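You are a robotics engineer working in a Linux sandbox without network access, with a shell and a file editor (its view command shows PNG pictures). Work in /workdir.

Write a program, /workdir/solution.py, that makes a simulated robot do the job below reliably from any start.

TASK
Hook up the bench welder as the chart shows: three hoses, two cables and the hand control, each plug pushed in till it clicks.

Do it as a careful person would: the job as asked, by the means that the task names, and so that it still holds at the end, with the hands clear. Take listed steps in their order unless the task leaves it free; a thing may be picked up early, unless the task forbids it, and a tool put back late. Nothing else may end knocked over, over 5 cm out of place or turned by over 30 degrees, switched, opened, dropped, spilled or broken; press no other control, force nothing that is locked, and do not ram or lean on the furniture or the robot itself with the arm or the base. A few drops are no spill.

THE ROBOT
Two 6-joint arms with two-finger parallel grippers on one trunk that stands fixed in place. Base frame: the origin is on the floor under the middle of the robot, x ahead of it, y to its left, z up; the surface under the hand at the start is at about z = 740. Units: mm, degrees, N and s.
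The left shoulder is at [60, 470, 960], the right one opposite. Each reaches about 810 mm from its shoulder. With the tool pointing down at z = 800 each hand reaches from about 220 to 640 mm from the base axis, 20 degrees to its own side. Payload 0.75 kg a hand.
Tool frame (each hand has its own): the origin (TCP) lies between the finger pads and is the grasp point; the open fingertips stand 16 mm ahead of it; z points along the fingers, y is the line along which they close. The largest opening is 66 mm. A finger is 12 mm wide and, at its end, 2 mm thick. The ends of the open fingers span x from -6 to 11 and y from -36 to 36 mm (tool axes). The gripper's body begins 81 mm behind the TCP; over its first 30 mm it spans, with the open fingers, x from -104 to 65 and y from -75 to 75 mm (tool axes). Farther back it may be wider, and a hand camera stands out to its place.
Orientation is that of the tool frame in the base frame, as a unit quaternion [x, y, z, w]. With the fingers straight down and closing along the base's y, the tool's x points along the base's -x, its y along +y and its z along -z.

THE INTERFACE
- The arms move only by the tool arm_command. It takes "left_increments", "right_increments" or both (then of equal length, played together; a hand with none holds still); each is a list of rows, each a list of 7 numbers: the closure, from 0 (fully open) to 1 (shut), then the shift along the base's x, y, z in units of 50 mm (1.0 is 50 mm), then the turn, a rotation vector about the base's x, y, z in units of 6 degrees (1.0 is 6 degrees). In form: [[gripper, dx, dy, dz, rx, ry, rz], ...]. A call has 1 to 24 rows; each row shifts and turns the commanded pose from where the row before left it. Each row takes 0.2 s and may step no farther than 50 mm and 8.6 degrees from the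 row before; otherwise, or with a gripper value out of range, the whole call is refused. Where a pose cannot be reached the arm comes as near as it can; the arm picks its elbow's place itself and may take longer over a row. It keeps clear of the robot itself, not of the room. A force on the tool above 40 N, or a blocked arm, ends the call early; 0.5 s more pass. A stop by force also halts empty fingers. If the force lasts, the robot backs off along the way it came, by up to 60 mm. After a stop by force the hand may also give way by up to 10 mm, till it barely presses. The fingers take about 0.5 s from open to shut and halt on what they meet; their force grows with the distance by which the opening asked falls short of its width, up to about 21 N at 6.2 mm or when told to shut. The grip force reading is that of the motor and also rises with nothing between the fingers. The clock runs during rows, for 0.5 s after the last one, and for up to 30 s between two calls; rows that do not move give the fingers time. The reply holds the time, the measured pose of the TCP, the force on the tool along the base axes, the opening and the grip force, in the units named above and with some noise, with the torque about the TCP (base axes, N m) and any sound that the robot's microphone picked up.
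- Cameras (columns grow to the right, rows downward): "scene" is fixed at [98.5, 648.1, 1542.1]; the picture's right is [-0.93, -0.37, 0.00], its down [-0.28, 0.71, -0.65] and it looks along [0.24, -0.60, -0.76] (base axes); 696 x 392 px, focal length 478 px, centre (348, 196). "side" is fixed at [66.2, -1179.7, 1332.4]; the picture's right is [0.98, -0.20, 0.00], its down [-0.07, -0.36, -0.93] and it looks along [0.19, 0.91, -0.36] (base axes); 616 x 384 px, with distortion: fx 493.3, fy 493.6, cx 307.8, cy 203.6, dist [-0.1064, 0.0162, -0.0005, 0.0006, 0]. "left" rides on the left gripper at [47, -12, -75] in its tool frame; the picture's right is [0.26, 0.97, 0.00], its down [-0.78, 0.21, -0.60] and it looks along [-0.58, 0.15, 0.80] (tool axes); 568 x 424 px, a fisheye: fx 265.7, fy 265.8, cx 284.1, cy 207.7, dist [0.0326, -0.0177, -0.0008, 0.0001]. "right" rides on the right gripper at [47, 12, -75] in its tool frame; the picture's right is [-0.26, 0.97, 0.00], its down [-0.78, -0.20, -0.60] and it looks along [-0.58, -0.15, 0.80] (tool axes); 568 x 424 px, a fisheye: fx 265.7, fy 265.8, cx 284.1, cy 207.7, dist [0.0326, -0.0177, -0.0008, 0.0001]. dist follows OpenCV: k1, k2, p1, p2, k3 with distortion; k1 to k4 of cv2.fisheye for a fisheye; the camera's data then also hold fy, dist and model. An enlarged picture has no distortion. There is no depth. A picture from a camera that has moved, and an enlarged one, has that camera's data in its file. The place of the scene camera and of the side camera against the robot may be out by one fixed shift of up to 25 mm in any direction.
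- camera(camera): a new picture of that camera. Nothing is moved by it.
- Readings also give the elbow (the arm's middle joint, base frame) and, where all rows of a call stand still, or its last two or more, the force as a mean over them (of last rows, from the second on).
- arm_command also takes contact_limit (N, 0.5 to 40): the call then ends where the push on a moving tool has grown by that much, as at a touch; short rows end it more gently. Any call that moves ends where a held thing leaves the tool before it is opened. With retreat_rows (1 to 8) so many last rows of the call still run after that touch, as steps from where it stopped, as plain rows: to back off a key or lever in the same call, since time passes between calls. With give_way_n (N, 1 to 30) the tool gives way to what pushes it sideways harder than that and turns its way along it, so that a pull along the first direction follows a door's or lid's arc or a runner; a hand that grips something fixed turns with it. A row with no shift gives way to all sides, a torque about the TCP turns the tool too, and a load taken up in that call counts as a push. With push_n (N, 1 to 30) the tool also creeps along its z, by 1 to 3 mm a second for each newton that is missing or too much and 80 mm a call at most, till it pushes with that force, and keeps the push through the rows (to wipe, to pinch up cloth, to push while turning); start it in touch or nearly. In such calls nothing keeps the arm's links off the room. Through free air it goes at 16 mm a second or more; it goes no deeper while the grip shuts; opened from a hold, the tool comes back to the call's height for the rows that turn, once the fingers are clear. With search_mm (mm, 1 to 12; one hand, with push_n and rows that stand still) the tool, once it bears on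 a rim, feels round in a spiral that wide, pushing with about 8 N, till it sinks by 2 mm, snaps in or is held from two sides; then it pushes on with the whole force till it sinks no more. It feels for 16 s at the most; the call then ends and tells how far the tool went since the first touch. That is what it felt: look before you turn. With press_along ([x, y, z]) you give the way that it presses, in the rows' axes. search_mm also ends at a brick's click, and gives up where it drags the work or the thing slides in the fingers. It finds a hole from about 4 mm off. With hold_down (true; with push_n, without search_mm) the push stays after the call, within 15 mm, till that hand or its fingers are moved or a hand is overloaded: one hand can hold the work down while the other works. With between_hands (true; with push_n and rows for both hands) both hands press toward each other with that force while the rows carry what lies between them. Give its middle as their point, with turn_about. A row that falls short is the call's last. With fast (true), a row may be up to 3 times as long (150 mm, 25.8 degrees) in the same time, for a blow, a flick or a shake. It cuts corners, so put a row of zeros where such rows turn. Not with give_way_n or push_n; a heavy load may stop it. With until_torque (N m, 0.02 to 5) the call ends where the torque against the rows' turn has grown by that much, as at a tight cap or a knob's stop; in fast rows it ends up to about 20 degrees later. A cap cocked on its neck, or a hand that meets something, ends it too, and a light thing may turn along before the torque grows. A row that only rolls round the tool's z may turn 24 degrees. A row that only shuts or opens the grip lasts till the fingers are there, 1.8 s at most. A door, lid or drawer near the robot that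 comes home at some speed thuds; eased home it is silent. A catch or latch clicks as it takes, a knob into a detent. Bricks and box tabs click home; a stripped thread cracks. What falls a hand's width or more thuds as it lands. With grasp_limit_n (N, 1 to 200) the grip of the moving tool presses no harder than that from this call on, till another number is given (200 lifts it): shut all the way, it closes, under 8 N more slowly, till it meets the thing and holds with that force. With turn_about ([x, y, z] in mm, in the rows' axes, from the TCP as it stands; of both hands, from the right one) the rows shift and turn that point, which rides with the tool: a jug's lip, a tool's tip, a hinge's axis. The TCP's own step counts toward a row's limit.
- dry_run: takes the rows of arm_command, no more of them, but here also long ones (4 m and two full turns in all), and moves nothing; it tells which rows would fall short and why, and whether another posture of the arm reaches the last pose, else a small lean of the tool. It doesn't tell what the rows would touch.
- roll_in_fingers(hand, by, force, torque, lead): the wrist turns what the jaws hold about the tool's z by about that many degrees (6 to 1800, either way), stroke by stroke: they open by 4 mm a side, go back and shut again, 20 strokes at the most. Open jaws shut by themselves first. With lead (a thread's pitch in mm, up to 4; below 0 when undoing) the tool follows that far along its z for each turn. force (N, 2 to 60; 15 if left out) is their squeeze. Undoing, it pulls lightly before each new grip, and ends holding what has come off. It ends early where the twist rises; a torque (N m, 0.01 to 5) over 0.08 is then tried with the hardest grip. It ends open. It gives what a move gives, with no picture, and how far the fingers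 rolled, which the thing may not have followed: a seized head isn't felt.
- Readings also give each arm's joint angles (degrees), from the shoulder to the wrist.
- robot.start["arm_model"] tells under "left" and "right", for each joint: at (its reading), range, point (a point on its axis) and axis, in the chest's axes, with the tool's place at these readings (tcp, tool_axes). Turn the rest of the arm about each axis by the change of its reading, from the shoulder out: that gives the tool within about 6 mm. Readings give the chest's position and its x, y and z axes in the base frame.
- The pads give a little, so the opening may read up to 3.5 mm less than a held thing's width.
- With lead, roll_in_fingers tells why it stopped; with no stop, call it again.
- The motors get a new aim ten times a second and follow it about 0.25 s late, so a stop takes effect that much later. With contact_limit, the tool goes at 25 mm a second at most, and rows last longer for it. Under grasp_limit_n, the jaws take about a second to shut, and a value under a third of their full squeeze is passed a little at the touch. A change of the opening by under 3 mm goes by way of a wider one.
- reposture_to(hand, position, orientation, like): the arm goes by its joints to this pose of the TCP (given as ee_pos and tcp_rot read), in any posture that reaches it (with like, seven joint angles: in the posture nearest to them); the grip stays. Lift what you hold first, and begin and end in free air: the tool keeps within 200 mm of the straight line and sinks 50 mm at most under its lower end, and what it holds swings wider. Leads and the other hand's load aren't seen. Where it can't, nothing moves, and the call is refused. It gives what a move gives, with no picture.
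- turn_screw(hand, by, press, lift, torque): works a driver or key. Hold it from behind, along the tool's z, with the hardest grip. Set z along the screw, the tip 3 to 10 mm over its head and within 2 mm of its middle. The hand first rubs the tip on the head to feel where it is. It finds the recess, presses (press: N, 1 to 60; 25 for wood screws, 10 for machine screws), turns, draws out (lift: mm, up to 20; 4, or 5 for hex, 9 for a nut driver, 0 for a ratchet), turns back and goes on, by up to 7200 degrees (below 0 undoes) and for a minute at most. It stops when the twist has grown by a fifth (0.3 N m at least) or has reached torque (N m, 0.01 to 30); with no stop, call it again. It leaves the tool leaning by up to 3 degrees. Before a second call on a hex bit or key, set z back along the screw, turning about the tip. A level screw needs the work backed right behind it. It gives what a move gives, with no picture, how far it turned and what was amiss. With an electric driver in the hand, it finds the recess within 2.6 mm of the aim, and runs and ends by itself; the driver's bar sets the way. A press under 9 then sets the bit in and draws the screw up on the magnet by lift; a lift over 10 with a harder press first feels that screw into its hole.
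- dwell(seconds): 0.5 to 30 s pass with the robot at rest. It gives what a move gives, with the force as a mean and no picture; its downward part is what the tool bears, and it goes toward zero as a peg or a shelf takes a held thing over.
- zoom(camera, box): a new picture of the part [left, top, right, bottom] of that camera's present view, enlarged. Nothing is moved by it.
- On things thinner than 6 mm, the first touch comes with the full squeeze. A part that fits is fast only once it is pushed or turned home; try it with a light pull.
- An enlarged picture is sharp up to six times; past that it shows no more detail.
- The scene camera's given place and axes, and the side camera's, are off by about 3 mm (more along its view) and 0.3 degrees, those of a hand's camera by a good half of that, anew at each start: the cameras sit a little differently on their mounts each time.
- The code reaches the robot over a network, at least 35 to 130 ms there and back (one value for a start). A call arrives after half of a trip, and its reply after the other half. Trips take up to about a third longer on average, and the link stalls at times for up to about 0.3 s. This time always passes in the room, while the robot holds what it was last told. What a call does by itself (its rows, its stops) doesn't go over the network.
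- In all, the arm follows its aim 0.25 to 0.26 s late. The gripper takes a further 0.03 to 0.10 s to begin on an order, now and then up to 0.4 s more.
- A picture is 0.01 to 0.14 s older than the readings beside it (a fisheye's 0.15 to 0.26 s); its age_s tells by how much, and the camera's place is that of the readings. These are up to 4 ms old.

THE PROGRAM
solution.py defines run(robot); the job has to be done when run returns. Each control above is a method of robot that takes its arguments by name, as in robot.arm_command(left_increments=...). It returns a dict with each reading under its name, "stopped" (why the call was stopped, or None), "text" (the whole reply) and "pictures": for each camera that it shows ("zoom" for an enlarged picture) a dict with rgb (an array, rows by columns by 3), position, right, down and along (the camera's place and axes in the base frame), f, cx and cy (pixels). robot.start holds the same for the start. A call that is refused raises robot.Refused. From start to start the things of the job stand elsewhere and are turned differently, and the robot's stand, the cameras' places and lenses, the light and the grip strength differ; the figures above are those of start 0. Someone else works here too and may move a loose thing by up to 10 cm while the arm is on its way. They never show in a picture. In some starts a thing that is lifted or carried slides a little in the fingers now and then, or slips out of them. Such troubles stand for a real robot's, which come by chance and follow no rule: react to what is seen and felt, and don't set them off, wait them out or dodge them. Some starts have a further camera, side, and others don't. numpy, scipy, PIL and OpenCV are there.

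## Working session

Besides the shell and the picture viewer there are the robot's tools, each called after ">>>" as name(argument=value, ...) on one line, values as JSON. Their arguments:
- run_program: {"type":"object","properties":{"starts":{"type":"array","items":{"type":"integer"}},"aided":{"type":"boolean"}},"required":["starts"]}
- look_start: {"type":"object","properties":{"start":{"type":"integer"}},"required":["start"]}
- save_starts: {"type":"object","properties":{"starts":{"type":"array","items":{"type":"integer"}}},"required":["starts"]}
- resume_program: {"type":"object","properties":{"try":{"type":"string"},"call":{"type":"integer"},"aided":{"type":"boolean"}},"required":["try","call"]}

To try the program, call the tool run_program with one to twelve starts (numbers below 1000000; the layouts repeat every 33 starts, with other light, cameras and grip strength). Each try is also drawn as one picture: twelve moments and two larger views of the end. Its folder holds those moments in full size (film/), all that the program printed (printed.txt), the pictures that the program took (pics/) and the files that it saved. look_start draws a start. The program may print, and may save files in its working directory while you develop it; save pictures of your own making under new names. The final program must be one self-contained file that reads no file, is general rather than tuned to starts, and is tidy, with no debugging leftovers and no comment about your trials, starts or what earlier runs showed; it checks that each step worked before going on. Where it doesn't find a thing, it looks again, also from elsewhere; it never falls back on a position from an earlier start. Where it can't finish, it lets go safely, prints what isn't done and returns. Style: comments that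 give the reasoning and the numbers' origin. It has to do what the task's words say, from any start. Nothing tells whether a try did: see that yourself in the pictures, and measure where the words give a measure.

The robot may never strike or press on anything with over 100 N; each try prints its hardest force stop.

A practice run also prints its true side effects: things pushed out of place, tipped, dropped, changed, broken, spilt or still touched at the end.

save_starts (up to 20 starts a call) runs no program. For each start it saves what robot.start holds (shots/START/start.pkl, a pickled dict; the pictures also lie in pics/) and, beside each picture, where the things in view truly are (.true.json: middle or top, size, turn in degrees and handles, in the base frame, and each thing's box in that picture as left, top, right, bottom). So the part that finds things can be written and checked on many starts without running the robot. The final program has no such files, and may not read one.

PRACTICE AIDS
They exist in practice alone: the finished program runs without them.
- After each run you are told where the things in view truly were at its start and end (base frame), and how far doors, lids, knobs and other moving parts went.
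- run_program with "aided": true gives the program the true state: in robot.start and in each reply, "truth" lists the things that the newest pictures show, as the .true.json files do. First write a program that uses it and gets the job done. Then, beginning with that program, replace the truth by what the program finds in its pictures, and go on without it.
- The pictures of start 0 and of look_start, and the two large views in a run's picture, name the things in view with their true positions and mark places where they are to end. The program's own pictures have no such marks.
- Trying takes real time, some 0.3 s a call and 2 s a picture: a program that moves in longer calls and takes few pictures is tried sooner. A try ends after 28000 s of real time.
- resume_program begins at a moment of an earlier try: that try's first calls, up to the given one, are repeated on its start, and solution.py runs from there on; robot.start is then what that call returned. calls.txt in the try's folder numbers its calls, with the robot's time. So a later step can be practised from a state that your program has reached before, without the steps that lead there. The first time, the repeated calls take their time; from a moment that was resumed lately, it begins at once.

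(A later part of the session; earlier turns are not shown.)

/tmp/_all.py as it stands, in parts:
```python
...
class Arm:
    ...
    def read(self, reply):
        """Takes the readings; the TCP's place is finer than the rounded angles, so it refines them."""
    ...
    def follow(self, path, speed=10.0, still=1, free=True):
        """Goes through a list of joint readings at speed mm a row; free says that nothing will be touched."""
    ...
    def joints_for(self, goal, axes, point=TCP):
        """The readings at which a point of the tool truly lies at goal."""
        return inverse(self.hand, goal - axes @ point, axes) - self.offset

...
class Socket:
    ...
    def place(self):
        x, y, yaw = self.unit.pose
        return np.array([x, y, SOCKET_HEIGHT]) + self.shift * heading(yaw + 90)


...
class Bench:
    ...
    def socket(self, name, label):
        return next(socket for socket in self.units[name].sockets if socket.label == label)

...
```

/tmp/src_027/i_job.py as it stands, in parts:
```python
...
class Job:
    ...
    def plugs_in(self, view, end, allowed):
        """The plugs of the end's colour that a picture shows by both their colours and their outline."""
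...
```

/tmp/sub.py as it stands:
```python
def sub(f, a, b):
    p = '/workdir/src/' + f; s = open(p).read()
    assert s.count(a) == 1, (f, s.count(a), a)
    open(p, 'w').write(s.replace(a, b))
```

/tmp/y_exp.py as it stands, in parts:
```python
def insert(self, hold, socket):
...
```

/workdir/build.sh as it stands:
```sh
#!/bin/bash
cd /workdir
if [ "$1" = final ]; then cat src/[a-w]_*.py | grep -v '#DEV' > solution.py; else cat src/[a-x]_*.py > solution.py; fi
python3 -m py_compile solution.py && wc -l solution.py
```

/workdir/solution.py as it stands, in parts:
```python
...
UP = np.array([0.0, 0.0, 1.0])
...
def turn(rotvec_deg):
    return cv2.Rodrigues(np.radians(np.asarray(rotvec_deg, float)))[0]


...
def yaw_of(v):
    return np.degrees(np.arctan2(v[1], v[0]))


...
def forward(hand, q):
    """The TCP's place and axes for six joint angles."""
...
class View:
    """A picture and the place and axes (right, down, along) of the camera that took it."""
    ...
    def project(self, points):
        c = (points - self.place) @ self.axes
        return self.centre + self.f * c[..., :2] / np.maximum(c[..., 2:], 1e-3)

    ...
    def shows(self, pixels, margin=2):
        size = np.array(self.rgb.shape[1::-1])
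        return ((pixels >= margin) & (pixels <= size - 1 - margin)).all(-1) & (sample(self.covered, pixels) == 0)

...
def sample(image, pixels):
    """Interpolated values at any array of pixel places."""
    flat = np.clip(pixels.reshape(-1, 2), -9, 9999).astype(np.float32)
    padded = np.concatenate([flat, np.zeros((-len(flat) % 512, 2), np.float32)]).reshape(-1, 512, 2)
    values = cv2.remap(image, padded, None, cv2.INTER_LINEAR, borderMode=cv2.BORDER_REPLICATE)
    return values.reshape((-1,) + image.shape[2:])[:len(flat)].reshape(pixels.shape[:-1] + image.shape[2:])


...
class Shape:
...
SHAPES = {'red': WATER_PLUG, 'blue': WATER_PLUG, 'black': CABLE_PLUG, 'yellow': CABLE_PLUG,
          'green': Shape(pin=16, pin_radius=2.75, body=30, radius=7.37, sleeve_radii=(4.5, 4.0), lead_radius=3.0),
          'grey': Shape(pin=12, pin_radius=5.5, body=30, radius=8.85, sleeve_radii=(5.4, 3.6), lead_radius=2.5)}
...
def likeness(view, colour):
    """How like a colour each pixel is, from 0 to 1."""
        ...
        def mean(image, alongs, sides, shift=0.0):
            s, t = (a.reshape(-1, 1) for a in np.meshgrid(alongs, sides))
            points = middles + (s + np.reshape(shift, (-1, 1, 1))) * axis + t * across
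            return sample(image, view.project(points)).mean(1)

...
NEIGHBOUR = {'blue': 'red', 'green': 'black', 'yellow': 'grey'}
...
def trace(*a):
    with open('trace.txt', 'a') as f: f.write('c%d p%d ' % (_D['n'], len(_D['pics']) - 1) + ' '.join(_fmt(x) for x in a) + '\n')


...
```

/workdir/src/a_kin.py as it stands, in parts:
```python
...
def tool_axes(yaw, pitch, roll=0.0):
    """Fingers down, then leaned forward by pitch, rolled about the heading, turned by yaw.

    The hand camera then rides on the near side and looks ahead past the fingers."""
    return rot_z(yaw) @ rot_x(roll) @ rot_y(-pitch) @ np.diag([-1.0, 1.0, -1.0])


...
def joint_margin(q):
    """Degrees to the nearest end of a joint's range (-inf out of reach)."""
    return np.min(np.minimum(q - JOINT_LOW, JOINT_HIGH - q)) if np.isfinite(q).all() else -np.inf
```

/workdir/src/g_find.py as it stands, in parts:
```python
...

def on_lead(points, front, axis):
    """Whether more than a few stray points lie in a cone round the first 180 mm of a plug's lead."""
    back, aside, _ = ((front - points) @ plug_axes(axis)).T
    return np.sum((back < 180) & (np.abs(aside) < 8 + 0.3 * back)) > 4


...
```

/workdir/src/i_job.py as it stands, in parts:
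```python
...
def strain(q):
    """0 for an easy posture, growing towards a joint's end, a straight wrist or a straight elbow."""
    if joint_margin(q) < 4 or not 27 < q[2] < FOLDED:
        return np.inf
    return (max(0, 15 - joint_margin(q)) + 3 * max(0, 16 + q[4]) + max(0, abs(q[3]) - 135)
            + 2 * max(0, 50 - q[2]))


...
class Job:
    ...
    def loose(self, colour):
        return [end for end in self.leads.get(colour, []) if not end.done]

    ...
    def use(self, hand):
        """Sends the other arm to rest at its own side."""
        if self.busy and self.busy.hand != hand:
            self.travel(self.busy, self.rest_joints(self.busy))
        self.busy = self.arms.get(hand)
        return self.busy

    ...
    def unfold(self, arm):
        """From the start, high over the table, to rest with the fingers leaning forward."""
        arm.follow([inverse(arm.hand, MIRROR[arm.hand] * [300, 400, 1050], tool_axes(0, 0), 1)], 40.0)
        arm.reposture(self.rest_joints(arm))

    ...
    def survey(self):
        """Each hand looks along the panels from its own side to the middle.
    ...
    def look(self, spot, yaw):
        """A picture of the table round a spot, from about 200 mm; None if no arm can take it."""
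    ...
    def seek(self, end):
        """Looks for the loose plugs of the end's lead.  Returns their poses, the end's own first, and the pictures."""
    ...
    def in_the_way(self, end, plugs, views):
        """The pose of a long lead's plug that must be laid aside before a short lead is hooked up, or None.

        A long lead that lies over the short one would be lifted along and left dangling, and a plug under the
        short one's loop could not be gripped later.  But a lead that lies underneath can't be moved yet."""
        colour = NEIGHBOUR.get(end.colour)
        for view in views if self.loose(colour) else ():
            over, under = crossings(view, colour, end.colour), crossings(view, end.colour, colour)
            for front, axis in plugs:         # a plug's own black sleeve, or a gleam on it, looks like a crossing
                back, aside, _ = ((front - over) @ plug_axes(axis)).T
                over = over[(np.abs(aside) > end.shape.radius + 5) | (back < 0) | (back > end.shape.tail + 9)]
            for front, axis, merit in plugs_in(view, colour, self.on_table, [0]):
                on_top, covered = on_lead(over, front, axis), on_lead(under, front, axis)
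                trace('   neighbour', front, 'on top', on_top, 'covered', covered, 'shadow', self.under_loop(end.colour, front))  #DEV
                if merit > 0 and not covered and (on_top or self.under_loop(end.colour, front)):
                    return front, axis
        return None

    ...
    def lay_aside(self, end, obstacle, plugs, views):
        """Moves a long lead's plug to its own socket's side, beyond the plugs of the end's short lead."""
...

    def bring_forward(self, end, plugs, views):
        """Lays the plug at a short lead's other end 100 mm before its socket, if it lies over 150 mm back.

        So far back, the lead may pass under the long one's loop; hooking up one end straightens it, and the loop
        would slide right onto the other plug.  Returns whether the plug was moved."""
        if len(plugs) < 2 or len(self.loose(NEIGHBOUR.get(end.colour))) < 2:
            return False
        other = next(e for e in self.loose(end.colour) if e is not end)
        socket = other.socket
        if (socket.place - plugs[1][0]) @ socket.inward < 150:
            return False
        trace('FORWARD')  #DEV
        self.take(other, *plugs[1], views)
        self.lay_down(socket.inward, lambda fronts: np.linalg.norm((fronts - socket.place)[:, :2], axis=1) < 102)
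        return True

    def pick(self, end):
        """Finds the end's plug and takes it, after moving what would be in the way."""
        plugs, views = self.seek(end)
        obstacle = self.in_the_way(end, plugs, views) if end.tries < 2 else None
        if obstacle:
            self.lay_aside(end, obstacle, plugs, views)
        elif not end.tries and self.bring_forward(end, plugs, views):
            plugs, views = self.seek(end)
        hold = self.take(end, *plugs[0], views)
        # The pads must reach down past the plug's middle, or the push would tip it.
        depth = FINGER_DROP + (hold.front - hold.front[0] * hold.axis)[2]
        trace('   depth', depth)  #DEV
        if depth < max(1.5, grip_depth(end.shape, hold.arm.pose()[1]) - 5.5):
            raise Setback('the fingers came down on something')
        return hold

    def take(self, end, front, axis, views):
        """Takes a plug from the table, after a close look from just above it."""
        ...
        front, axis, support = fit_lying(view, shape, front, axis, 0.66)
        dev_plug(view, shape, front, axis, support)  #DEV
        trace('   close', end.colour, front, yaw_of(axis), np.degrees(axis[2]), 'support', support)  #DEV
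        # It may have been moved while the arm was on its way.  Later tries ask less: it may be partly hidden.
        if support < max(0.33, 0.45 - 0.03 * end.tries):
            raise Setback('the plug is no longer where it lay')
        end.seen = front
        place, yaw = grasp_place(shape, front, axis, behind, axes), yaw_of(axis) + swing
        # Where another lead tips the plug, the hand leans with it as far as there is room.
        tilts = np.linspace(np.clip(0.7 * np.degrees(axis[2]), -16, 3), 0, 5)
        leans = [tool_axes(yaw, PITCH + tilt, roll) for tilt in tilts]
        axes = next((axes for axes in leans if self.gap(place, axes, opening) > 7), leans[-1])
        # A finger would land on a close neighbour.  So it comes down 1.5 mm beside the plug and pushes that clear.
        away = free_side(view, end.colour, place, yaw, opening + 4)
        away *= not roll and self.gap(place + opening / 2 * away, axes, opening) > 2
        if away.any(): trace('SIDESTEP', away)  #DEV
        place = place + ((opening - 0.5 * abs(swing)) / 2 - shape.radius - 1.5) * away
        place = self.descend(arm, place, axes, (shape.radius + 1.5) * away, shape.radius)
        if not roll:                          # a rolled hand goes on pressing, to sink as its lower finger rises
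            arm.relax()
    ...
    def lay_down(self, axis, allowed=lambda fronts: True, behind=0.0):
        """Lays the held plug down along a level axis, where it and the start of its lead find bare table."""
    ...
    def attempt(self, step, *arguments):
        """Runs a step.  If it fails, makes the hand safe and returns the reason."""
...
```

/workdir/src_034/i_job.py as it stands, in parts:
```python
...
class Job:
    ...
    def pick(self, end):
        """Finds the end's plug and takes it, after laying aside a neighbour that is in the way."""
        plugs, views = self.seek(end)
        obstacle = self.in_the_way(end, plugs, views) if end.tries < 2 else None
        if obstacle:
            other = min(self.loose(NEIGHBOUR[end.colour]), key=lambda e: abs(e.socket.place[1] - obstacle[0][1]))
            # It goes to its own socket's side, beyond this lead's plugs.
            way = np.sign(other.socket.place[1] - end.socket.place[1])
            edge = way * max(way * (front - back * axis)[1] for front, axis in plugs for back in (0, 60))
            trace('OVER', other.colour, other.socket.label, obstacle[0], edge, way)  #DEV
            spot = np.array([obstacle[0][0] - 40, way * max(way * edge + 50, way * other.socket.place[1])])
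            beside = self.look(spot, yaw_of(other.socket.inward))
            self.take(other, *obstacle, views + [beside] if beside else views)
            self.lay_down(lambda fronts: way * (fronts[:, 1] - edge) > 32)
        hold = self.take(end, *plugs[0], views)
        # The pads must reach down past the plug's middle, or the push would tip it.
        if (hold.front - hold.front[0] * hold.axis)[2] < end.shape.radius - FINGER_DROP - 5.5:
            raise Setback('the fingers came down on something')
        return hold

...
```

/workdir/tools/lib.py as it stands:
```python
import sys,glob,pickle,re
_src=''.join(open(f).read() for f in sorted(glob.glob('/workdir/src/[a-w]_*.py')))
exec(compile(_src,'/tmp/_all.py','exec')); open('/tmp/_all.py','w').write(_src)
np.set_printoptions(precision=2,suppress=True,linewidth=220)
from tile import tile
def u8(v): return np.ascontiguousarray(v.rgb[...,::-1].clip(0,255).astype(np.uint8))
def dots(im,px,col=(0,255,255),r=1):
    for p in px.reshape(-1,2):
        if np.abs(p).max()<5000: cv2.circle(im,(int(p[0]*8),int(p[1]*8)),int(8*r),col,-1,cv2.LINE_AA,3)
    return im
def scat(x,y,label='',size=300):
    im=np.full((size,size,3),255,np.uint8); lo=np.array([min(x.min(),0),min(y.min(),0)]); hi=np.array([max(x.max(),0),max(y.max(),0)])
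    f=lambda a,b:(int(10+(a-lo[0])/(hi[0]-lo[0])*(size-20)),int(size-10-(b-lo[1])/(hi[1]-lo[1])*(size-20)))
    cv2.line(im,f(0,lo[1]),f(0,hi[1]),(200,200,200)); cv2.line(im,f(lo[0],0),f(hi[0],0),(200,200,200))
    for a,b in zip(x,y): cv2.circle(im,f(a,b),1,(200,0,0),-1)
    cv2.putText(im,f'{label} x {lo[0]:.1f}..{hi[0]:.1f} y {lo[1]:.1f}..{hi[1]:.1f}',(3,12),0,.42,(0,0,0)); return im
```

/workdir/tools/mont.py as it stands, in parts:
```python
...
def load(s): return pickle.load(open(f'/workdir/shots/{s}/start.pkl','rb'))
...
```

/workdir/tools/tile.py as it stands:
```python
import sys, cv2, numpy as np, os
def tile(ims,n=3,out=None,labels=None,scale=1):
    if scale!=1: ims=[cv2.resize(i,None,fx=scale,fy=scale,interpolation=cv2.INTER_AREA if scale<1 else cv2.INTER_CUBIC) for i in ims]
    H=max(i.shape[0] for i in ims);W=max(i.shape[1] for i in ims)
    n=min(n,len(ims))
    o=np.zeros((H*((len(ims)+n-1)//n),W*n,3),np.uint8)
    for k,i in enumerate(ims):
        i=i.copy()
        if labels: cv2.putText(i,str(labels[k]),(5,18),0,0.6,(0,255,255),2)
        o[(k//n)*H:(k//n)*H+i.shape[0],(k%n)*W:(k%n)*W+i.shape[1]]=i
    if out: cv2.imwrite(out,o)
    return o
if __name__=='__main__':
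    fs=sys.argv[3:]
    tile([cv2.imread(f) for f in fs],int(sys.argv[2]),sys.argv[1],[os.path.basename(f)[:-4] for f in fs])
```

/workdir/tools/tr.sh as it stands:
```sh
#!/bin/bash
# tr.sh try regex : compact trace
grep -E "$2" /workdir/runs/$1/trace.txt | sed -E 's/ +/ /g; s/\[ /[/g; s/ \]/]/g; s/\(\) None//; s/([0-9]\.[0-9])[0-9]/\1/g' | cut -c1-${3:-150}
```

View /workdir/v/a.png

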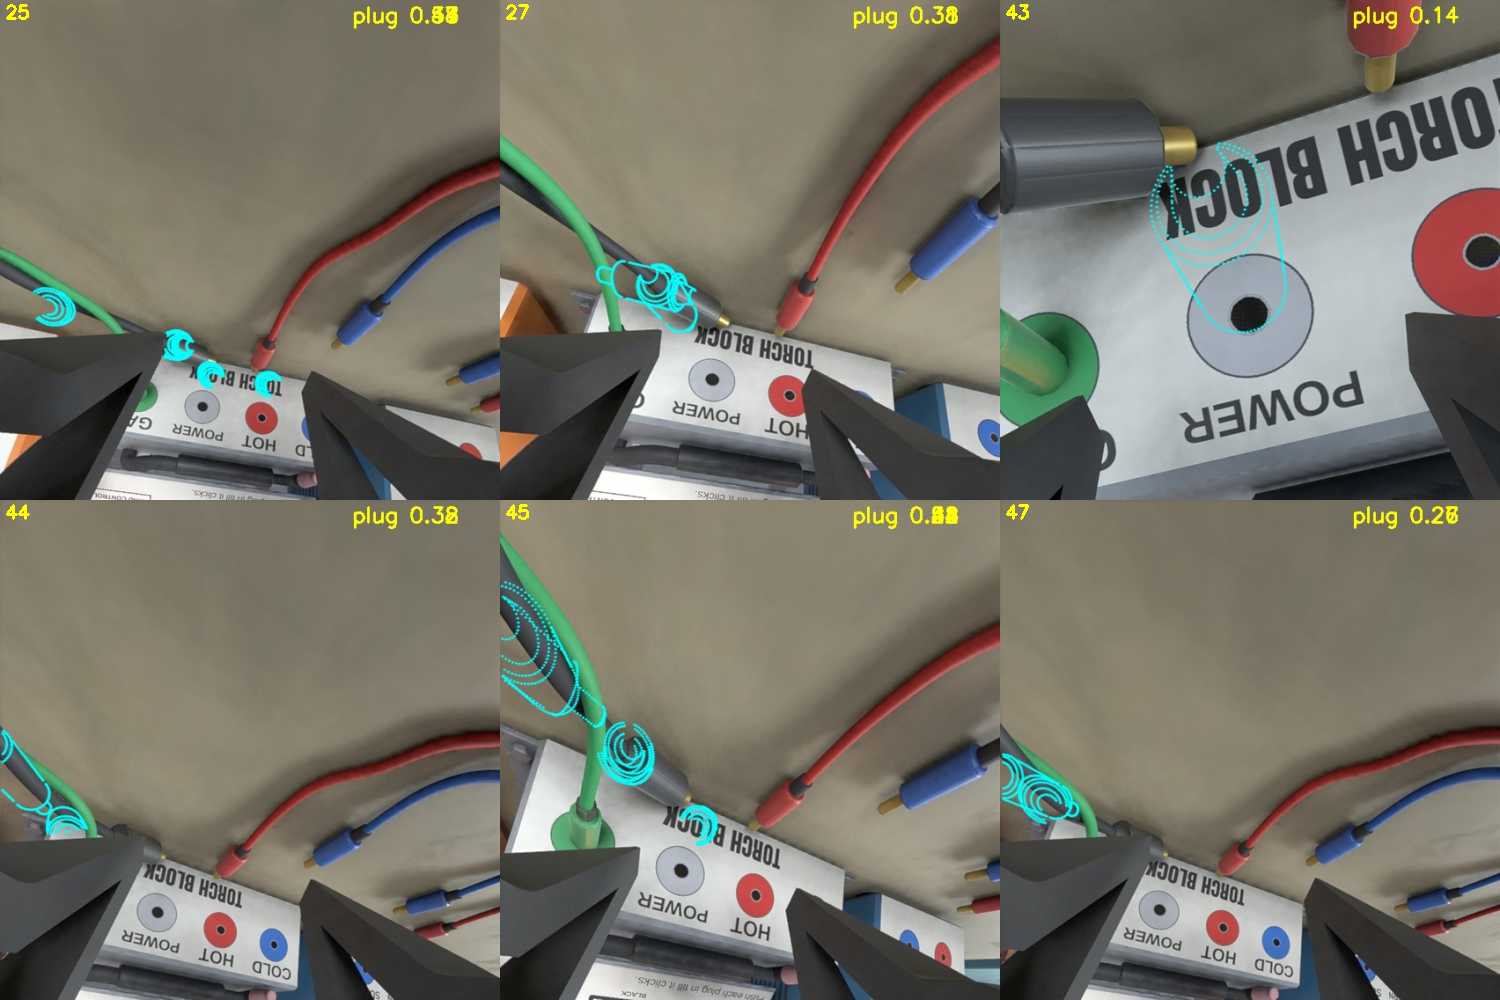

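```bash
cd /tmp; cat > p53.py <<'E'
from sub import sub
import re
p='/workdir/src/i_job.py'; s=open(p).read()
a=s.index('    def bring_forward('); b=s.index('    def pick(')
s=s[:a]+s[b:]; open(p,'w').write(s)
sub('i_job.py','''        elif not end.tries and self.bring_forward(end, plugs, views):
            plugs, views = self.seek(end)
''','')
sub('i_job.py','after moving what would be in the way','after laying aside a neighbour that is in the way')
sub('i_job.py','''        # Where another lead tips the plug, the hand leans with it as far as there is room.
        tilts = np.linspace(np.clip(0.7 * np.degrees(axis[2]), -16, 3), 0, 5)
''','''        # Where another lead tips the plug, the hand leans with it as far as there is room.
        # A dip of up to 7 degrees does no harm in the fingers, and a partly hidden plug may only seem to have one.
        tilts = np.linspace(np.interp(np.degrees(axis[2]), [-22, -7, 0, 4], [-16, 0, 0, 3]), 0, 5)
''')
E
python3 p53.py; cd /workdir; cat > src/x_resume.py <<'E'

_pick=Job.pick
def _pick2(self,end):
    if end.colour=='green' and end.tries==0 and len(self.loose('green'))==1:
        other=self.leads['black'][1]
        view=self.look(other.socket.place-100*other.socket.inward,0)
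        front,axis,_=plugs_in(view,'black',self.on_table,[0])[0]
        self.take(other,front,axis,[view])
        self.lay_down(other.socket.inward,lambda fronts: (fronts[:,1]<front[1]-65)&(fronts[:,0]>front[0]-10))
    return _pick(self,end)
Job.pick=_pick2
_init=Job.__init__
def _init2(self,robot):
    _init(self,robot)
    for c in ('blue','red','yellow','grey'): del self.leads[c]
Job.__init__=_init2
def _run2(self):
    self.survey()
    for colour in self.leads:
        while any(end.tries < 2 for end in self.loose(colour)):
            end = min(self.loose(colour), key=lambda end: end.tries)
            self.attempt(self.connect, end); end.tries += 1
    print([(e.done,e.tries) for l in self.leads.values() for e in l])
Job.run=_run2
E
./build.sh
```

```text
1740 solution.py
```

>>> run_program(starts=[476,773,509])

```text
start 476: the program ran to its end; ended at 299 s after 170 calls; force stops 0; side effects: none; picture: runs/053_start476/film.png
truly, at the start (base frame, mm): blue hose middle [345.0, 208.0, 746.0]; blue plug middle [431.0, 267.0, 748.0], turned -93.0 degrees; blue plug middle [419.0, 141.0, 748.0], turned -91.0 degrees; red hose middle [358.0, 208.0, 744.0]; red plug middle [471.0, 339.0, 748.0], turned -85.0 degrees; red plug middle [484.0, 89.0, 748.0], turned -89.0 degrees; green hose middle [285.0, -37.0, 747.0]; green plug middle [376.0, -7.0, 748.0], turned -108.0 degrees; green plug middle [342.0, -113.0, 747.0], turned -107.0 degrees; black cable middle [330.0, -72.0, 747.0]; black plug middle [455.0, 34.0, 751.0], turned -95.0 degrees; black plug middle [438.0, -197.0, 751.0], turned -95.0 degrees; yellow cable middle [339.0, -355.0, 745.0]; yellow plug middle [441.0, -322.0, 751.0], turned -112.0 degrees; yellow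 plug middle [389.0, -450.0, 751.0], turned -112.0 degrees; grey lead middle [319.0, -266.0, 745.0]
truly, at the end (base frame, mm): blue hose middle [345.0, 208.0, 746.0]; blue plug middle [431.0, 267.0, 748.0], turned -93.0 degrees; blue plug middle [419.0, 141.0, 748.0], turned -91.0 degrees; red hose middle [358.0, 208.0, 744.0]; red plug middle [471.0, 339.0, 748.0], turned -85.0 degrees; red plug middle [484.0, 89.0, 748.0], turned -89.0 degrees; green hose middle [431.0, -71.0, 790.0]; green plug middle [508.0, -15.0, 795.0], turned -90.0 degrees; green plug middle [508.0, -128.0, 795.0], turned -90.0 degrees; black cable middle [387.0, -70.0, 779.0]; black plug middle [503.0, 45.0, 795.0], turned -90.0 degrees; black plug middle [503.0, -186.0, 795.0], turned -90.0 degrees; yellow cable middle [339.0, -355.0, 745.0]; yellow plug middle [441.0, -322.0, 751.0], turned -112.0 degrees; yellow plug middle [389.0, -450.0, 751.0], turned -112.0 degrees; grey lead middle [319.0, -266.0, 745.0]
[(True, 1), (True, 1), (True, 1), (True, 1)]

start 773: the program ran to its end; ended at 299 s after 171 calls; force stops 0; side effects: none; picture: runs/053_start773/film.png
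truly, at the start (base frame, mm): blue hose middle [345.0, 208.0, 746.0]; blue plug middle [431.0, 267.0, 748.0], turned -93.0 degrees; blue plug middle [419.0, 141.0, 748.0], turned -91.0 degrees; red hose middle [358.0, 208.0, 744.0]; red plug middle [470.0, 339.0, 748.0], turned -85.0 degrees; red plug middle [484.0, 89.0, 748.0], turned -89.0 degrees; green hose middle [285.0, -37.0, 747.0]; green plug middle [376.0, -7.0, 748.0], turned -108.0 degrees; green plug middle [342.0, -113.0, 747.0], turned -107.0 degrees; black cable middle [330.0, -72.0, 747.0]; black plug middle [455.0, 34.0, 751.0], turned -95.0 degrees; black plug middle [438.0, -197.0, 751.0], turned -95.0 degrees; yellow cable middle [339.0, -355.0, 745.0]; yellow plug middle [441.0, -322.0, 751.0], turned -112.0 degrees; yellow plug middle [389.0, -450.0, 751.0], turned -112.0 degrees; grey lead middle [319.0, -266.0, 745.0]
truly, at the end (base frame, mm): blue hose middle [345.0, 208.0, 746.0]; blue plug middle [431.0, 267.0, 748.0], turned -93.0 degrees; blue plug middle [419.0, 141.0, 748.0], turned -91.0 degrees; red hose middle [358.0, 208.0, 744.0]; red plug middle [470.0, 339.0, 748.0], turned -85.0 degrees; red plug middle [484.0, 89.0, 748.0], turned -89.0 degrees; green hose middle [431.0, -71.0, 790.0]; green plug middle [508.0, -15.0, 795.0], turned -90.0 degrees; green plug middle [508.0, -128.0, 795.0], turned -89.0 degrees; black cable middle [387.0, -69.0, 779.0]; black plug middle [503.0, 45.0, 795.0], turned -90.0 degrees; black plug middle [503.0, -186.0, 795.0], turned -90.0 degrees; yellow cable middle [339.0, -355.0, 745.0]; yellow plug middle [441.0, -322.0, 751.0], turned -112.0 degrees; yellow plug middle [389.0, -450.0, 751.0], turned -112.0 degrees; grey lead middle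 [319.0, -266.0, 745.0]
[(True, 1), (True, 1), (True, 1), (True, 1)]

start 509: the program ran to its end; ended at 328 s after 181 calls; force stops 0; side effects: none; picture: runs/053_start509/film.png
truly, at the start (base frame, mm): blue hose middle [345.0, 208.0, 746.0]; blue plug middle [431.0, 267.0, 748.0], turned -93.0 degrees; blue plug middle [419.0, 141.0, 748.0], turned -91.0 degrees; red hose middle [358.0, 208.0, 744.0]; red plug middle [470.0, 339.0, 748.0], turned -85.0 degrees; red plug middle [484.0, 89.0, 748.0], turned -89.0 degrees; green hose middle [285.0, -37.0, 747.0]; green plug middle [376.0, -7.0, 748.0], turned -108.0 degrees; green plug middle [342.0, -113.0, 747.0], turned -107.0 degrees; black cable middle [330.0, -72.0, 747.0]; black plug middle [455.0, 34.0, 751.0], turned -95.0 degrees; black plug middle [438.0, -197.0, 751.0], turned -95.0 degrees; yellow cable middle [339.0, -355.0, 745.0]; yellow plug middle [441.0, -322.0, 751.0], turned -112.0 degrees; yellow plug middle [389.0, -450.0, 751.0], turned -112.0 degrees; grey lead middle [319.0, -266.0, 745.0]
truly, at the end (base frame, mm): blue hose middle [345.0, 208.0, 746.0]; blue plug middle [431.0, 267.0, 748.0], turned -93.0 degrees; blue plug middle [419.0, 141.0, 748.0], turned -91.0 degrees; red hose middle [358.0, 208.0, 744.0]; red plug middle [470.0, 339.0, 748.0], turned -85.0 degrees; red plug middle [484.0, 89.0, 748.0], turned -89.0 degrees; green hose middle [431.0, -71.0, 790.0]; green plug middle [508.0, -15.0, 795.0], turned -90.0 degrees; green plug middle [508.0, -128.0, 795.0], turned -90.0 degrees; black cable middle [387.0, -70.0, 779.0]; black plug middle [503.0, 45.0, 795.0], turned -90.0 degrees; black plug middle [504.0, -186.0, 795.0],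 turned -90.0 degrees; yellow cable middle [339.0, -355.0, 745.0]; yellow plug middle [441.0, -322.0, 751.0], turned -112.0 degrees; yellow plug middle [389.0, -450.0, 751.0], turned -112.0 degrees; grey lead middle [319.0, -266.0, 745.0]
[(True, 1), (True, 1), (True, 1), (True, 1)]
```

```bash
cd /workdir; for s in 476 773 509; do echo "--- $s"; tools/tr.sh 053_start$s 'SETBACK|SIDESTEP|OVER|FORW|ROLL|DRAWN|=====|close |lay down|Error|EVENT.*(pop|thud|stopped|force|outside)' 110; done
```

```text
--- 476
c29 p11 ===== green GAS try 0 [513.0 -19.7 795.]
c35 p13 close green [380.1 -15.6 745.4] -18.6 -5.6 support 0.8
c59 p16 ===== green GAS try 0 [511.7 -132.3 795.]
c64 p18 close black [461.2 -216.2 749.0] -13.2 -0.9 support 0.7
c70 p18 lay down [461.2 -216.2 749.0] [461.2 -216.2 750.8] [1012.9 1017.9 1022.9]
c81 p20 close green [298.8 -160.8 745.6] -100.2 -3.8 support 0.7
c81 p20 SIDESTEP [-0.9 -0.1 -0.]
c105 p23 ===== black POWER try 0 [513.5 40.2 795.]
c116 p26 close black [496.4 38.7 748.5] -0.4 -0.3 support 0.6
c140 p29 ===== black MINUS try 0 [511.2 -190.3 795.]
c146 p31 close black [458.3 -222.3 749.0] -11.5 -1.0 support 0.7
--- 773
c29 p11 ===== green GAS try 0 [513.3 -21.0 795.]
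c35 p13 close green [379.3 -15.7 746.0] -18.4 -6.0 support 0.7
c59 p16 ===== green GAS try 0 [511.7 -133.7 795.]
c64 p18 close black [460.0 -216.3 749.7] -12.9 -0.0 support 0.7
c70 p18 lay down [460.0 -216.3 749.7] [460.0 -216.3 750.8] [1019.8 1032.9 1034.7]
c81 p20 close green [298.1 -161.2 746.4] -102.0 -4.2 support 0.7
c81 p20 SIDESTEP [-1. -0.0 -0.]
c105 p23 ===== black POWER try 0 [514.1 38.9 795.]
c118 p27 close black [495.0 37.8 749.1] 0.3 -0.0 support 0.7
c142 p30 ===== black MINUS try 0 [511.0 -191.7 795.]
c148 p32 close black [456.4 -224.2 749.3] -14.0 -0.3 support 0.7
--- 509
c29 p11 ===== green GAS try 0 [513.3 -20.9 795.]
c35 p13 close green [381.0 -15.8 745.0] -18.0 -5.4 support 0.8
c66 p17 ===== green GAS try 0 [512.0 -133.6 795.]
c71 p19 close black [461.3 -216.5 749.1] -13.6 -0.5 support 0.7
c77 p19 lay down [461.3 -216.5 749.1] [446.5 -196.3 750.8] [1049.9 1050.1 1057.5]
c88 p21 close green [282.1 -141.7 746.7] -108.2 -4.0 support 0.7
c88 p21 SIDESTEP [-0.9 -0.2 -0.]
c114 p24 ===== black POWER try 0 [514.0 39.0 795.]
c127 p28 close black [494.3 36.6 749.3] -4.4 0.0 support 0.7
c151 p31 ===== black MINUS try 0 [511.3 -191.6 795.]
c157 p33 close black [451.4 -201.6 749.3] -7.0 -0.1 support 0.7
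```

```bash
cd /workdir; python3 - <<'E'
import sys,cv2
sys.path.insert(0,'/workdir/tools')
from tile import tile
ims=[];lab=[]
for s,ids in ((476,(17,19,20,24)),(773,(17,19,20,25)),(509,(18,20,21,26))):
    for i in ids:
        ims.append(cv2.imread(f'/workdir/runs/053_start{s}/d{i:03d}.jpg')); lab.append(f'{s}-{i}')
tile(ims,4,'/workdir/v/a.png',lab,0.66)
E
for s in 476 509; do tools/tr.sh 053_start$s ' p(19|20|21|22) ' 130 | grep -E 'plan|down|shut|depth|fits|neigh|plug green'; done
```

```text
c78 p19 plug green 0 [299.6 -158.4 746.4] -101.9 -2.6 score 1.3 support 0.6 merit 0.2 lead aslant
c78 p19 neighbour [468.2 -225.1 747.9] on top False covered False shadow False
c78 p19 plan 68.7 right 16 0 0
c82 p20 down 18 [-0.6 -1.4 18.5]
c83 p20 down 7.5 [0.4 0.2 8.3]
c84 p20 down 7.5 [3.3 -0.2 7.7]
c85 p20 down -1.5 [3.2 0.1 3.8]
c87 p20 shut [5.0 -0.4 4.7] [-0.3 -1.5 -0.1] 13.6 [19.5 0. -18.9]
c88 p20 depth 2.3
c90 p21 fits [20.2 -0.3 -18.3] [57.1 -3.5 -3.1] 0.8 [20.0 -0.0 -18.1] [57.1 -2.9 -3.1] 0.7
c93 p22 fits [20.3 -0.3 -18.3] [57.1 -3.6 -3.1] 0.8 [20.4 -0.3 -18.3] [57.1 -3.6 -3.0] 0.8
c72 p19 down 18 [0.8 -0.4 19.2]
c73 p19 down 7.5 [0.9 0.3 7.4]
c74 p19 down -1.5 [-0.0 0.8 -1.6]
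c76 p19 shut [0.3 1.4 -1.0] [-0.0 -0.5 -0.3] 20.6 [24.4 -0. -8.3]
c77 p19 lay down [461.3 -216.5 749.1] [446.5 -196.3 750.8] [1049.9 1050.1 1057.5]
c85 p20 plug green 0 [280.9 -141.5 747.6] -110.3 -2.2 score 1.4 support 0.7 merit 0.3 lead aslant
c85 p20 neighbour [455.9 -202.1 746.4] on top False covered True shadow False
c85 p20 plan 96.9 right 32 0 0
c89 p21 down 18 [6.3 0.0 17.4]
c90 p21 down 7.5 [6.4 -2.8 6.5]
c91 p21 down 7.5 [14.6 2.7 8.4]
c92 p21 down -1.5 [14.8 0.3 -1.6]
c94 p21 shut [16.9 -0.5 -1.5] [-0.1 -1.3 0.] 13.5 [14.3 -0. -12.1]
c95 p21 depth 8.6
c97 p22 fits [18.4 1.9 -6.8] [56.3 -0.7 -10.3] 0.5 [22.6 1.2 -10.7] [55.1 -1.1 -15.3] 0.5
```

View /workdir/v/a.png

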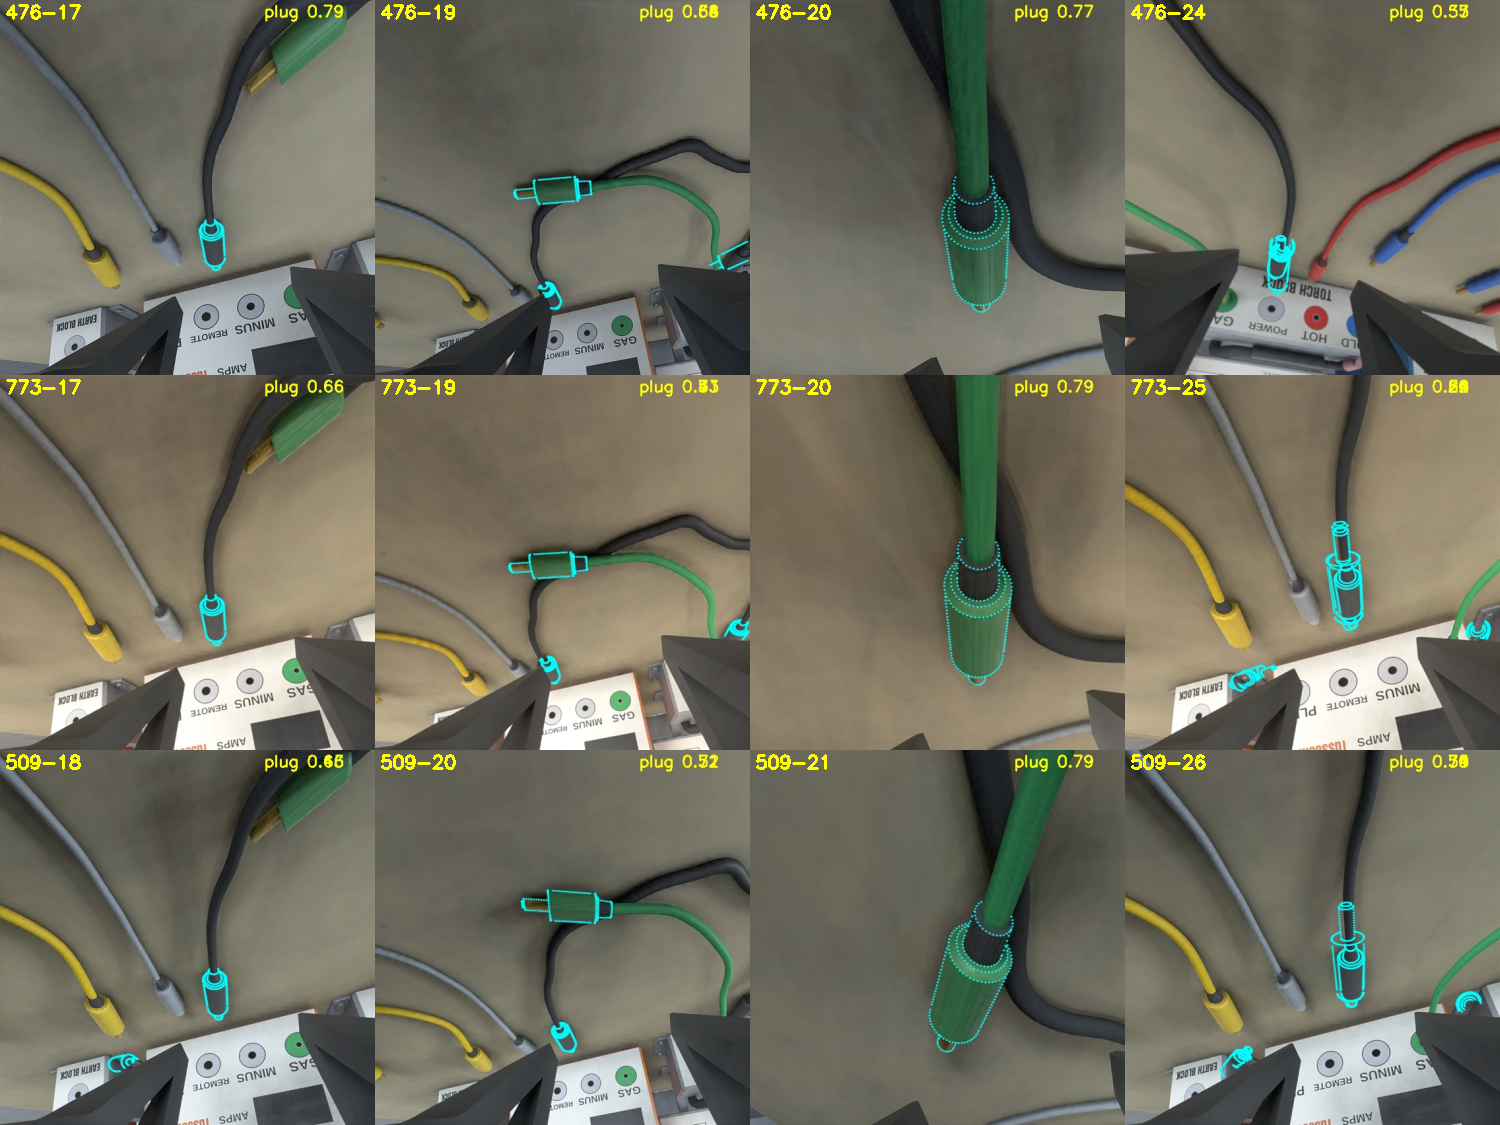

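```bash
cd /workdir; ls runs/*/log.pkl | wc -l; sed -n 1,40p tools/t19.py; cat tools/logv.py | head -30
```

```text
167
import sys,pickle,numpy as np
sys.path.insert(0,'.')
import solution as S
from solution import *
class R: start=pickle.load(open('shots/0/start.pkl','rb'))
J=Job(R)
for u,p in zip(J.bench.units.values(),np.array([[516.15,321.78,-0.68],[513.73,70.76,-0.45],[511.07,-218.86,-0.47],[507.94,-443.42,-0.25]])): u.pose=p
for c in ('blue','red','green'):
    for e in J.leads[c]: e.clicked=True
sh=SHAPES['black']
for x,y,a in [(497.5,62,46.6),(496.1,56.4,50.3),(500,50,51),(499.8,71.5,61),(501.4,54.7,61),(498,35,41),(498,27,43)]:
    front,axis=np.array([x,y,TABLE+sh.radius]),heading(a); print('---',x,y,a)
    for roll in (0,-8,-16,-24):
        s=''
        for behind in (0,6):
            for swing in (0,-8,-16,-24,-32):
                op=2*sh.radius+8+0.5*abs(swing); ax=tool_axes(a+swing,PITCH,roll); up=(ax@LEVEL.T)[:,2]
                h=FINGER_DROP-(sh.radius-(op/2+2)*abs(np.sin(np.radians(roll))))/np.cos(np.radians(roll))
                p=front-(14+sh.body/4+behind)*axis+h*up
                st=min(strain(arm.joints_for(p,ax)) for arm in J.arms.values())
                s+=' %3.0f/%3.0f'%(J.gap(p,ax,op),min(st,999))
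            s+='  |'
        print('%4d'%roll,s)
from lib import *
def load(t): return pickle.load(open('/workdir/runs/%s/log.pkl'%t,'rb'))
def vw(P,i,final=True):
    l=P[i]; f=[p for p in P if p['hand']==l['hand']][-1] if final else l
    p,r=forward(l['hand'],l['q']+f['offset']); m=l['mount']; e=f['mount_error']
    pic=dict(l['pic'],rgb=cv2.imdecode(l['pic']['png'],1))
    v=View(pic,p+r@(m[0]+e[:3]),r@turn(e[3:])@m[1]); v.covered=cv2.imdecode(l['covered'],0); return v
```

```bash
cd /workdir; cat tools/lib.py | head; cat > tools/t21.py <<'E'
"""feature: neighbour's lead over a short lead's plug, in the close picture"""
import sys,glob,re,pickle,numpy as np,cv2
sys.path.insert(0,'/workdir')
from solution import *
def vw(P,i):
    l=P[i]; p,r=forward(l['hand'],l['q']+l['offset']); m=l['mount']; e=l['mount_error']
    pic=dict(l['pic'],rgb=cv2.imdecode(l['pic']['png'],1))
    v=View(pic,p+r@(m[0]+e[:3]),r@turn(e[3:])@m[1]); v.covered=cv2.imdecode(l['covered'],0); return v
out=[]
for d in sorted(glob.glob('runs/0[45]*'))[int(sys.argv[1])::2]:
    try: P=pickle.load(open(d+'/log.pkl','rb'))[0]
    except Exception: continue
    last={}
    for l in open(d+'/trace.txt'):
        w=l.split()
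        if len(w)>4 and w[2]=='close' and w[3] in NEIGHBOUR:
            i=int(w[1][1:]); c=w[3]; sh=SHAPES[c]
            f=[f for f in P[i]['fits'] if f[0]=='plug'][-1]; front,axis,sup=f[4:7]
            if sup<0.4: continue
            row=[d[5:],i,c,front.round(),round(yaw_of(axis))]
            # the far picture with a fit near it
            far=None
            for j in range(i-1,max(i-6,0),-1):
                g=[g for g in P[j]['fits'] if g[0]=='plug' and SHAPES[g[1]] is sh and np.linalg.norm(g[4]-front)<10]
                if g: far=(j,)+max(g,key=lambda g:g[6])[4:6]; break
            for j,fr,ax in [(i,front,axis)]+([far] if far else []):
                v=vw(P,j); px=v.project(fr-np.outer(sh.tail+np.array([2,4,6,8.]),ax)+sh.profile[-2,1]*UP)
                ok=v.shows(px)
                row+=[round(float((sample(likeness(v,k),px)*ok).mean()),2) for k in (c,NEIGHBOUR[c])]
            out.append(row)
pickle.dump(out,open(f'/tmp/t21_{sys.argv[1]}.pkl','wb'))
E
(python3 tools/t21.py 0 & python3 tools/t21.py 1; wait); python3 - <<'E'
import pickle
R=sorted(pickle.load(open('/tmp/t21_0.pkl','rb'))+pickle.load(open('/tmp/t21_1.pkl','rb')),key=lambda r:(int(r[0].split('start')[1].split('_')[0])%33,r[0],r[1]))
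print(len(R))
for r in R:
    lay=int(r[0].split('start')[1].split('_')[0])%33
    if r[6]>0.15 or r[5]<0.15 or (len(r)>8 and r[8]>0.15) or (lay==14 and r[2]=='green' and r[4]<-60): print(lay,*r)
E
```

```text
import sys,glob,pickle,re
_src=''.join(open(f).read() for f in sorted(glob.glob('/workdir/src/[a-w]_*.py')))
exec(compile(_src,'/tmp/_all.py','exec')); open('/tmp/_all.py','w').write(_src)
np.set_printoptions(precision=2,suppress=True,linewidth=220)
from tile import tile
def u8(v): return np.ascontiguousarray(v.rgb[...,::-1].clip(0,255).astype(np.uint8))
def dots(im,px,col=(0,255,255),r=1):
    for p in px.reshape(-1,2):
        if np.abs(p).max()<5000: cv2.circle(im,(int(p[0]*8),int(p[1]*8)),int(8*r),col,-1,cv2.LINE_AA,3)
    return im
400
6 040_start336 72 yellow [ 444. -333.  749.] -15 0.14 0.0 0.37 0.0
6 043_start336 71 yellow [ 441. -336.  749.] -17 0.11 0.0 0.31 0.0
6 043_start435 73 yellow [ 440. -339.  750.] -19 0.08 0.0 0.35 0.0
14 043_start443 41 green [ 344. -145.  747.] -68 0.02 0.9 0.98 0.0
14 043_start542 43 green [ 337. -146.  748.] -70 0.02 0.8 0.02 0.93
14 044_start410 43 green [ 341. -145.  747.] -69 0.02 0.67 0.02 0.83
14 045_start608 41 green [ 341. -148.  748.] -69 0.02 0.7 0.05 0.44
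14 045_start641 45 green [ 334. -142.  746.] -69 0.02 0.91 0.02 0.64
14 049_start509 43 green [ 338. -143.  746.] -70 0.02 0.87 0.02 0.94
14 049_start575 43 green [ 332. -142.  746.] -69 0.01 0.76 0.02 0.86
14 049_start575 47 green [ 355. -156.  746.] -67 0.67 0.0 0.62 0.0
14 049_start707 43 green [ 338. -145.  747.] -70 0.01 0.77 0.02 0.89
14 049_start740 43 green [ 337. -147.  747.] -70 0.02 0.68 0.02 0.93
14 051_start476 20 green [ 380. -153.  746.] -54 0.25 0.67 0.04 0.76
14 051_start509 20 green [ 384. -149.  746.] -48 0.41 0.42 0.31 0.44
14 051_start575 20 green [ 382. -151.  745.] -50 0.51 0.18 0.42 0.41
14 053_start476 20 green [ 299. -161.  746.] -100 0.92 0.0 0.79 0.0
14 053_start509 21 green [ 282. -142.  747.] -108 0.63 0.0 0.88 0.0
14 053_start773 20 green [ 298. -161.  746.] -102 0.57 0.0 0.71 0.0
```

```bash
cd /tmp; cat > p54.py <<'E'
from sub import sub
sub('g_find.py','''def on_lead(points, front, axis):''','''def lies_on(view, top, shape, front, axis):
    """Whether a lead of the colour top lies on a plug's tail: it shows where the plug's own lead should begin."""
    pixels = view.project(front - np.outer(shape.tail + np.arange(2, 9, 2), axis) + 3 * UP)
    return np.mean(sample(likeness(view, top), pixels) * view.shows(pixels)) > 0.4


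def on_lead(points, front, axis):''')
sub('i_job.py','''        for view in views if self.loose(colour) else ():
            over, under''','''        if not self.loose(colour):
            return None
        pinned = any(lies_on(view, colour, end.shape, *plugs[0]) for view in views)
        for view in views:
            over, under''')
sub('i_job.py','''                on_top, covered = on_lead(over, front, axis), on_lead(under, front, axis)
''','''                # A lead that pins the plug down is lifted by its nearer end: the one within two sockets' spacing.
                on_top = on_lead(over, front, axis) or (pinned and abs(front[1] - end.socket.place[1]) < 120)
                covered = on_lead(under, front, axis)
''')
sub('i_job.py',''''on top', on_top,''',''''pinned', pinned, 'on top', on_top,''')
sub('i_job.py','''            self.lay_aside(end, obstacle, plugs, views)
''','''            self.lay_aside(end, obstacle, plugs, views)
            plugs, views = self.seek(end)     # a lead that was held down springs away
''')
E
python3 p54.py; cd /workdir; cat > src/x_resume.py <<'E'

def _run2(self):
    for arm in self.arms.values(): self.unfold(arm)
    for hand,y,yaws in (('right',-150,(0,-30,-60,-80,-100,30,60)),('left',200,(0,30,60,80,-30,-60))):
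        arm=self.use(hand)
        for yaw in yaws:
            q=arm.joints_for(np.array([330.,y,860]),tool_axes(yaw,42))
            if joint_margin(q)<3: print(hand,yaw,'no'); continue
            try: arm.follow([q],40.)
            except Setback: print('stopped'); continue
            p=forward(hand,arm.aim)[0]
            rows=[[0.5,(320-p[0])/50,0,(760-p[2])/50,0,0,0]]+[[0.5,-0.1,0,0,0,0,0]]*22
            print(hand,yaw,'strain %.0f'%strain(q),self.robot.dry_run(**{hand+'_increments':rows})['text'][:170].replace('\n',' '))
Job.run=_run2
E
./build.sh
```

```text
1742 solution.py
```

>>> run_program(starts=[476], aided=true)

```text
start 476: the program ran to its end; ended at 49 s after 29 calls; force stops 0; side effects: none; picture: runs/054_start476/film.png
truly, at the start (base frame, mm): blue hose middle [345.0, 208.0, 746.0]; blue plug middle [431.0, 267.0, 748.0], turned -93.0 degrees; blue plug middle [419.0, 141.0, 748.0], turned -91.0 degrees; red hose middle [358.0, 208.0, 744.0]; red plug middle [471.0, 339.0, 748.0], turned -85.0 degrees; red plug middle [484.0, 89.0, 748.0], turned -89.0 degrees; green hose middle [285.0, -37.0, 747.0]; green plug middle [376.0, -7.0, 748.0], turned -108.0 degrees; green plug middle [342.0, -113.0, 747.0], turned -107.0 degrees; black cable middle [330.0, -72.0, 747.0]; black plug middle [455.0, 34.0, 751.0], turned -95.0 degrees; black plug middle [438.0, -197.0, 751.0], turned -95.0 degrees; yellow cable middle [339.0, -355.0, 745.0]; yellow plug middle [441.0, -322.0, 751.0], turned -112.0 degrees; yellow plug middle [389.0, -450.0, 751.0], turned -112.0 degrees; grey lead middle [319.0, -266.0, 745.0]
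truly, at the end (base frame, mm): blue hose middle [345.0, 208.0, 746.0]; blue plug middle [431.0, 267.0, 748.0], turned -93.0 degrees; blue plug middle [419.0, 141.0, 748.0], turned -91.0 degrees; red hose middle [358.0, 208.0, 744.0]; red plug middle [471.0, 339.0, 748.0], turned -85.0 degrees; red plug middle [484.0, 89.0, 748.0], turned -89.0 degrees; green hose middle [285.0, -37.0, 747.0]; green plug middle [376.0, -7.0, 748.0], turned -108.0 degrees; green plug middle [342.0, -113.0, 747.0], turned -107.0 degrees; black cable middle [330.0, -72.0, 747.0]; black plug middle [455.0, 34.0, 751.0], turned -95.0 degrees; black plug middle [438.0, -197.0, 751.0], turned -95.0 degrees; yellow cable middle [339.0, -355.0, 745.0]; yellow plug middle [441.0, -322.0, 751.0], turned -112.0 degrees; yellow plug middle [389.0, -450.0, 751.0], turned -112.0 degrees; grey lead middle [319.0, -266.0, 745.0]
right 0 strain 0 right hand would fall short: row 10, 11, 12, 13, 14, 15, 16, 17, 18, 19, 20, 21, 22, 23 (row 10: the arm would meet the robot's body; short by 6.0 mm and 0.0 degrees; no 
right -30 strain 0 right hand would fall short: row 10, 11, 12, 13, 14, 15, 16, 17, 18, 19, 20, 21, 22, 23 (row 10: the arm would meet the robot's body; short by 7.0 mm and 0.0 degrees; no 
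right -60 strain 12 right hand would fall short: row 10, 11, 12, 13, 14, 15, 16, 17, 18, 19, 20, 21, 22, 23 (row 10: the arm would meet the robot's body; short by 6.0 mm and 0.0 degrees; no 
right -80 strain 28 right hand would fall short: row 13, 14, 15, 16, 17, 18, 19, 20, 21, 22, 23 (row 13: the arm would meet the robot's body; short by 4.0 mm and 0.0 degrees; no clear postur
right -100 no
right 30 strain 0 right hand would fall short: row 10, 11, 12, 13, 14, 15, 16, 17, 18, 19, 20, 21, 22, 23 (row 10: the arm would meet the robot's body; short by 7.0 mm and 0.0 degrees; no 
right 60 strain 16 right hand would fall short: row 10, 11, 12, 13, 14, 15, 16, 17, 18, 19, 20, 21, 22, 23 (row 10: the arm would meet the robot's body; short by 6.0 mm and 0.0 degrees; no 
left 0 strain 0 left hand would fall short: row 10, 11, 12, 13, 14, 15, 16, 17, 18, 19, 20, 21, 22, 23 (row 10: the arm would meet the robot's body; short by 6.0 mm and 0.0 degrees; no c
left 30 strain 0 left hand would fall short: row 9, 10, 11, 12, 13, 14, 15, 16, 17, 18, 19, 20, 21, 22, 23 (row 9: the arm would meet the robot's body; short by 3.0 mm and 0.0 degrees; no
left 60 strain 10 left hand would fall short: row 10, 11, 12, 13, 14, 15, 16, 17, 18, 19, 20, 21, 22, 23 (row 10: the arm would meet the robot's body; short by 6.0 mm and 0.0 degrees; no c
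left 80 strain 19 left hand would fall short: row 13, 14, 15, 16, 17, 18, 19, 20, 21, 22, 23 (row 13: the arm would meet the robot's body; short by 5.0 mm and 0.0 degrees; no clear posture
left -30 strain 1 left hand would fall short: row 9, 10, 11, 12, 13, 14, 15, 16, 17, 18, 19, 20, 21, 22, 23 (row 9: the arm would meet the robot's body; short by 3.0 mm and 0.0 degrees; no
left -60 strain 1 left hand would fall short: row 9, 10, 11, 12, 13, 14, 15, 16, 17, 18, 19, 20, 21, 22, 23 (row 9: the arm would meet the robot's body; short by 4.0 mm and 0.0 degrees; no
```

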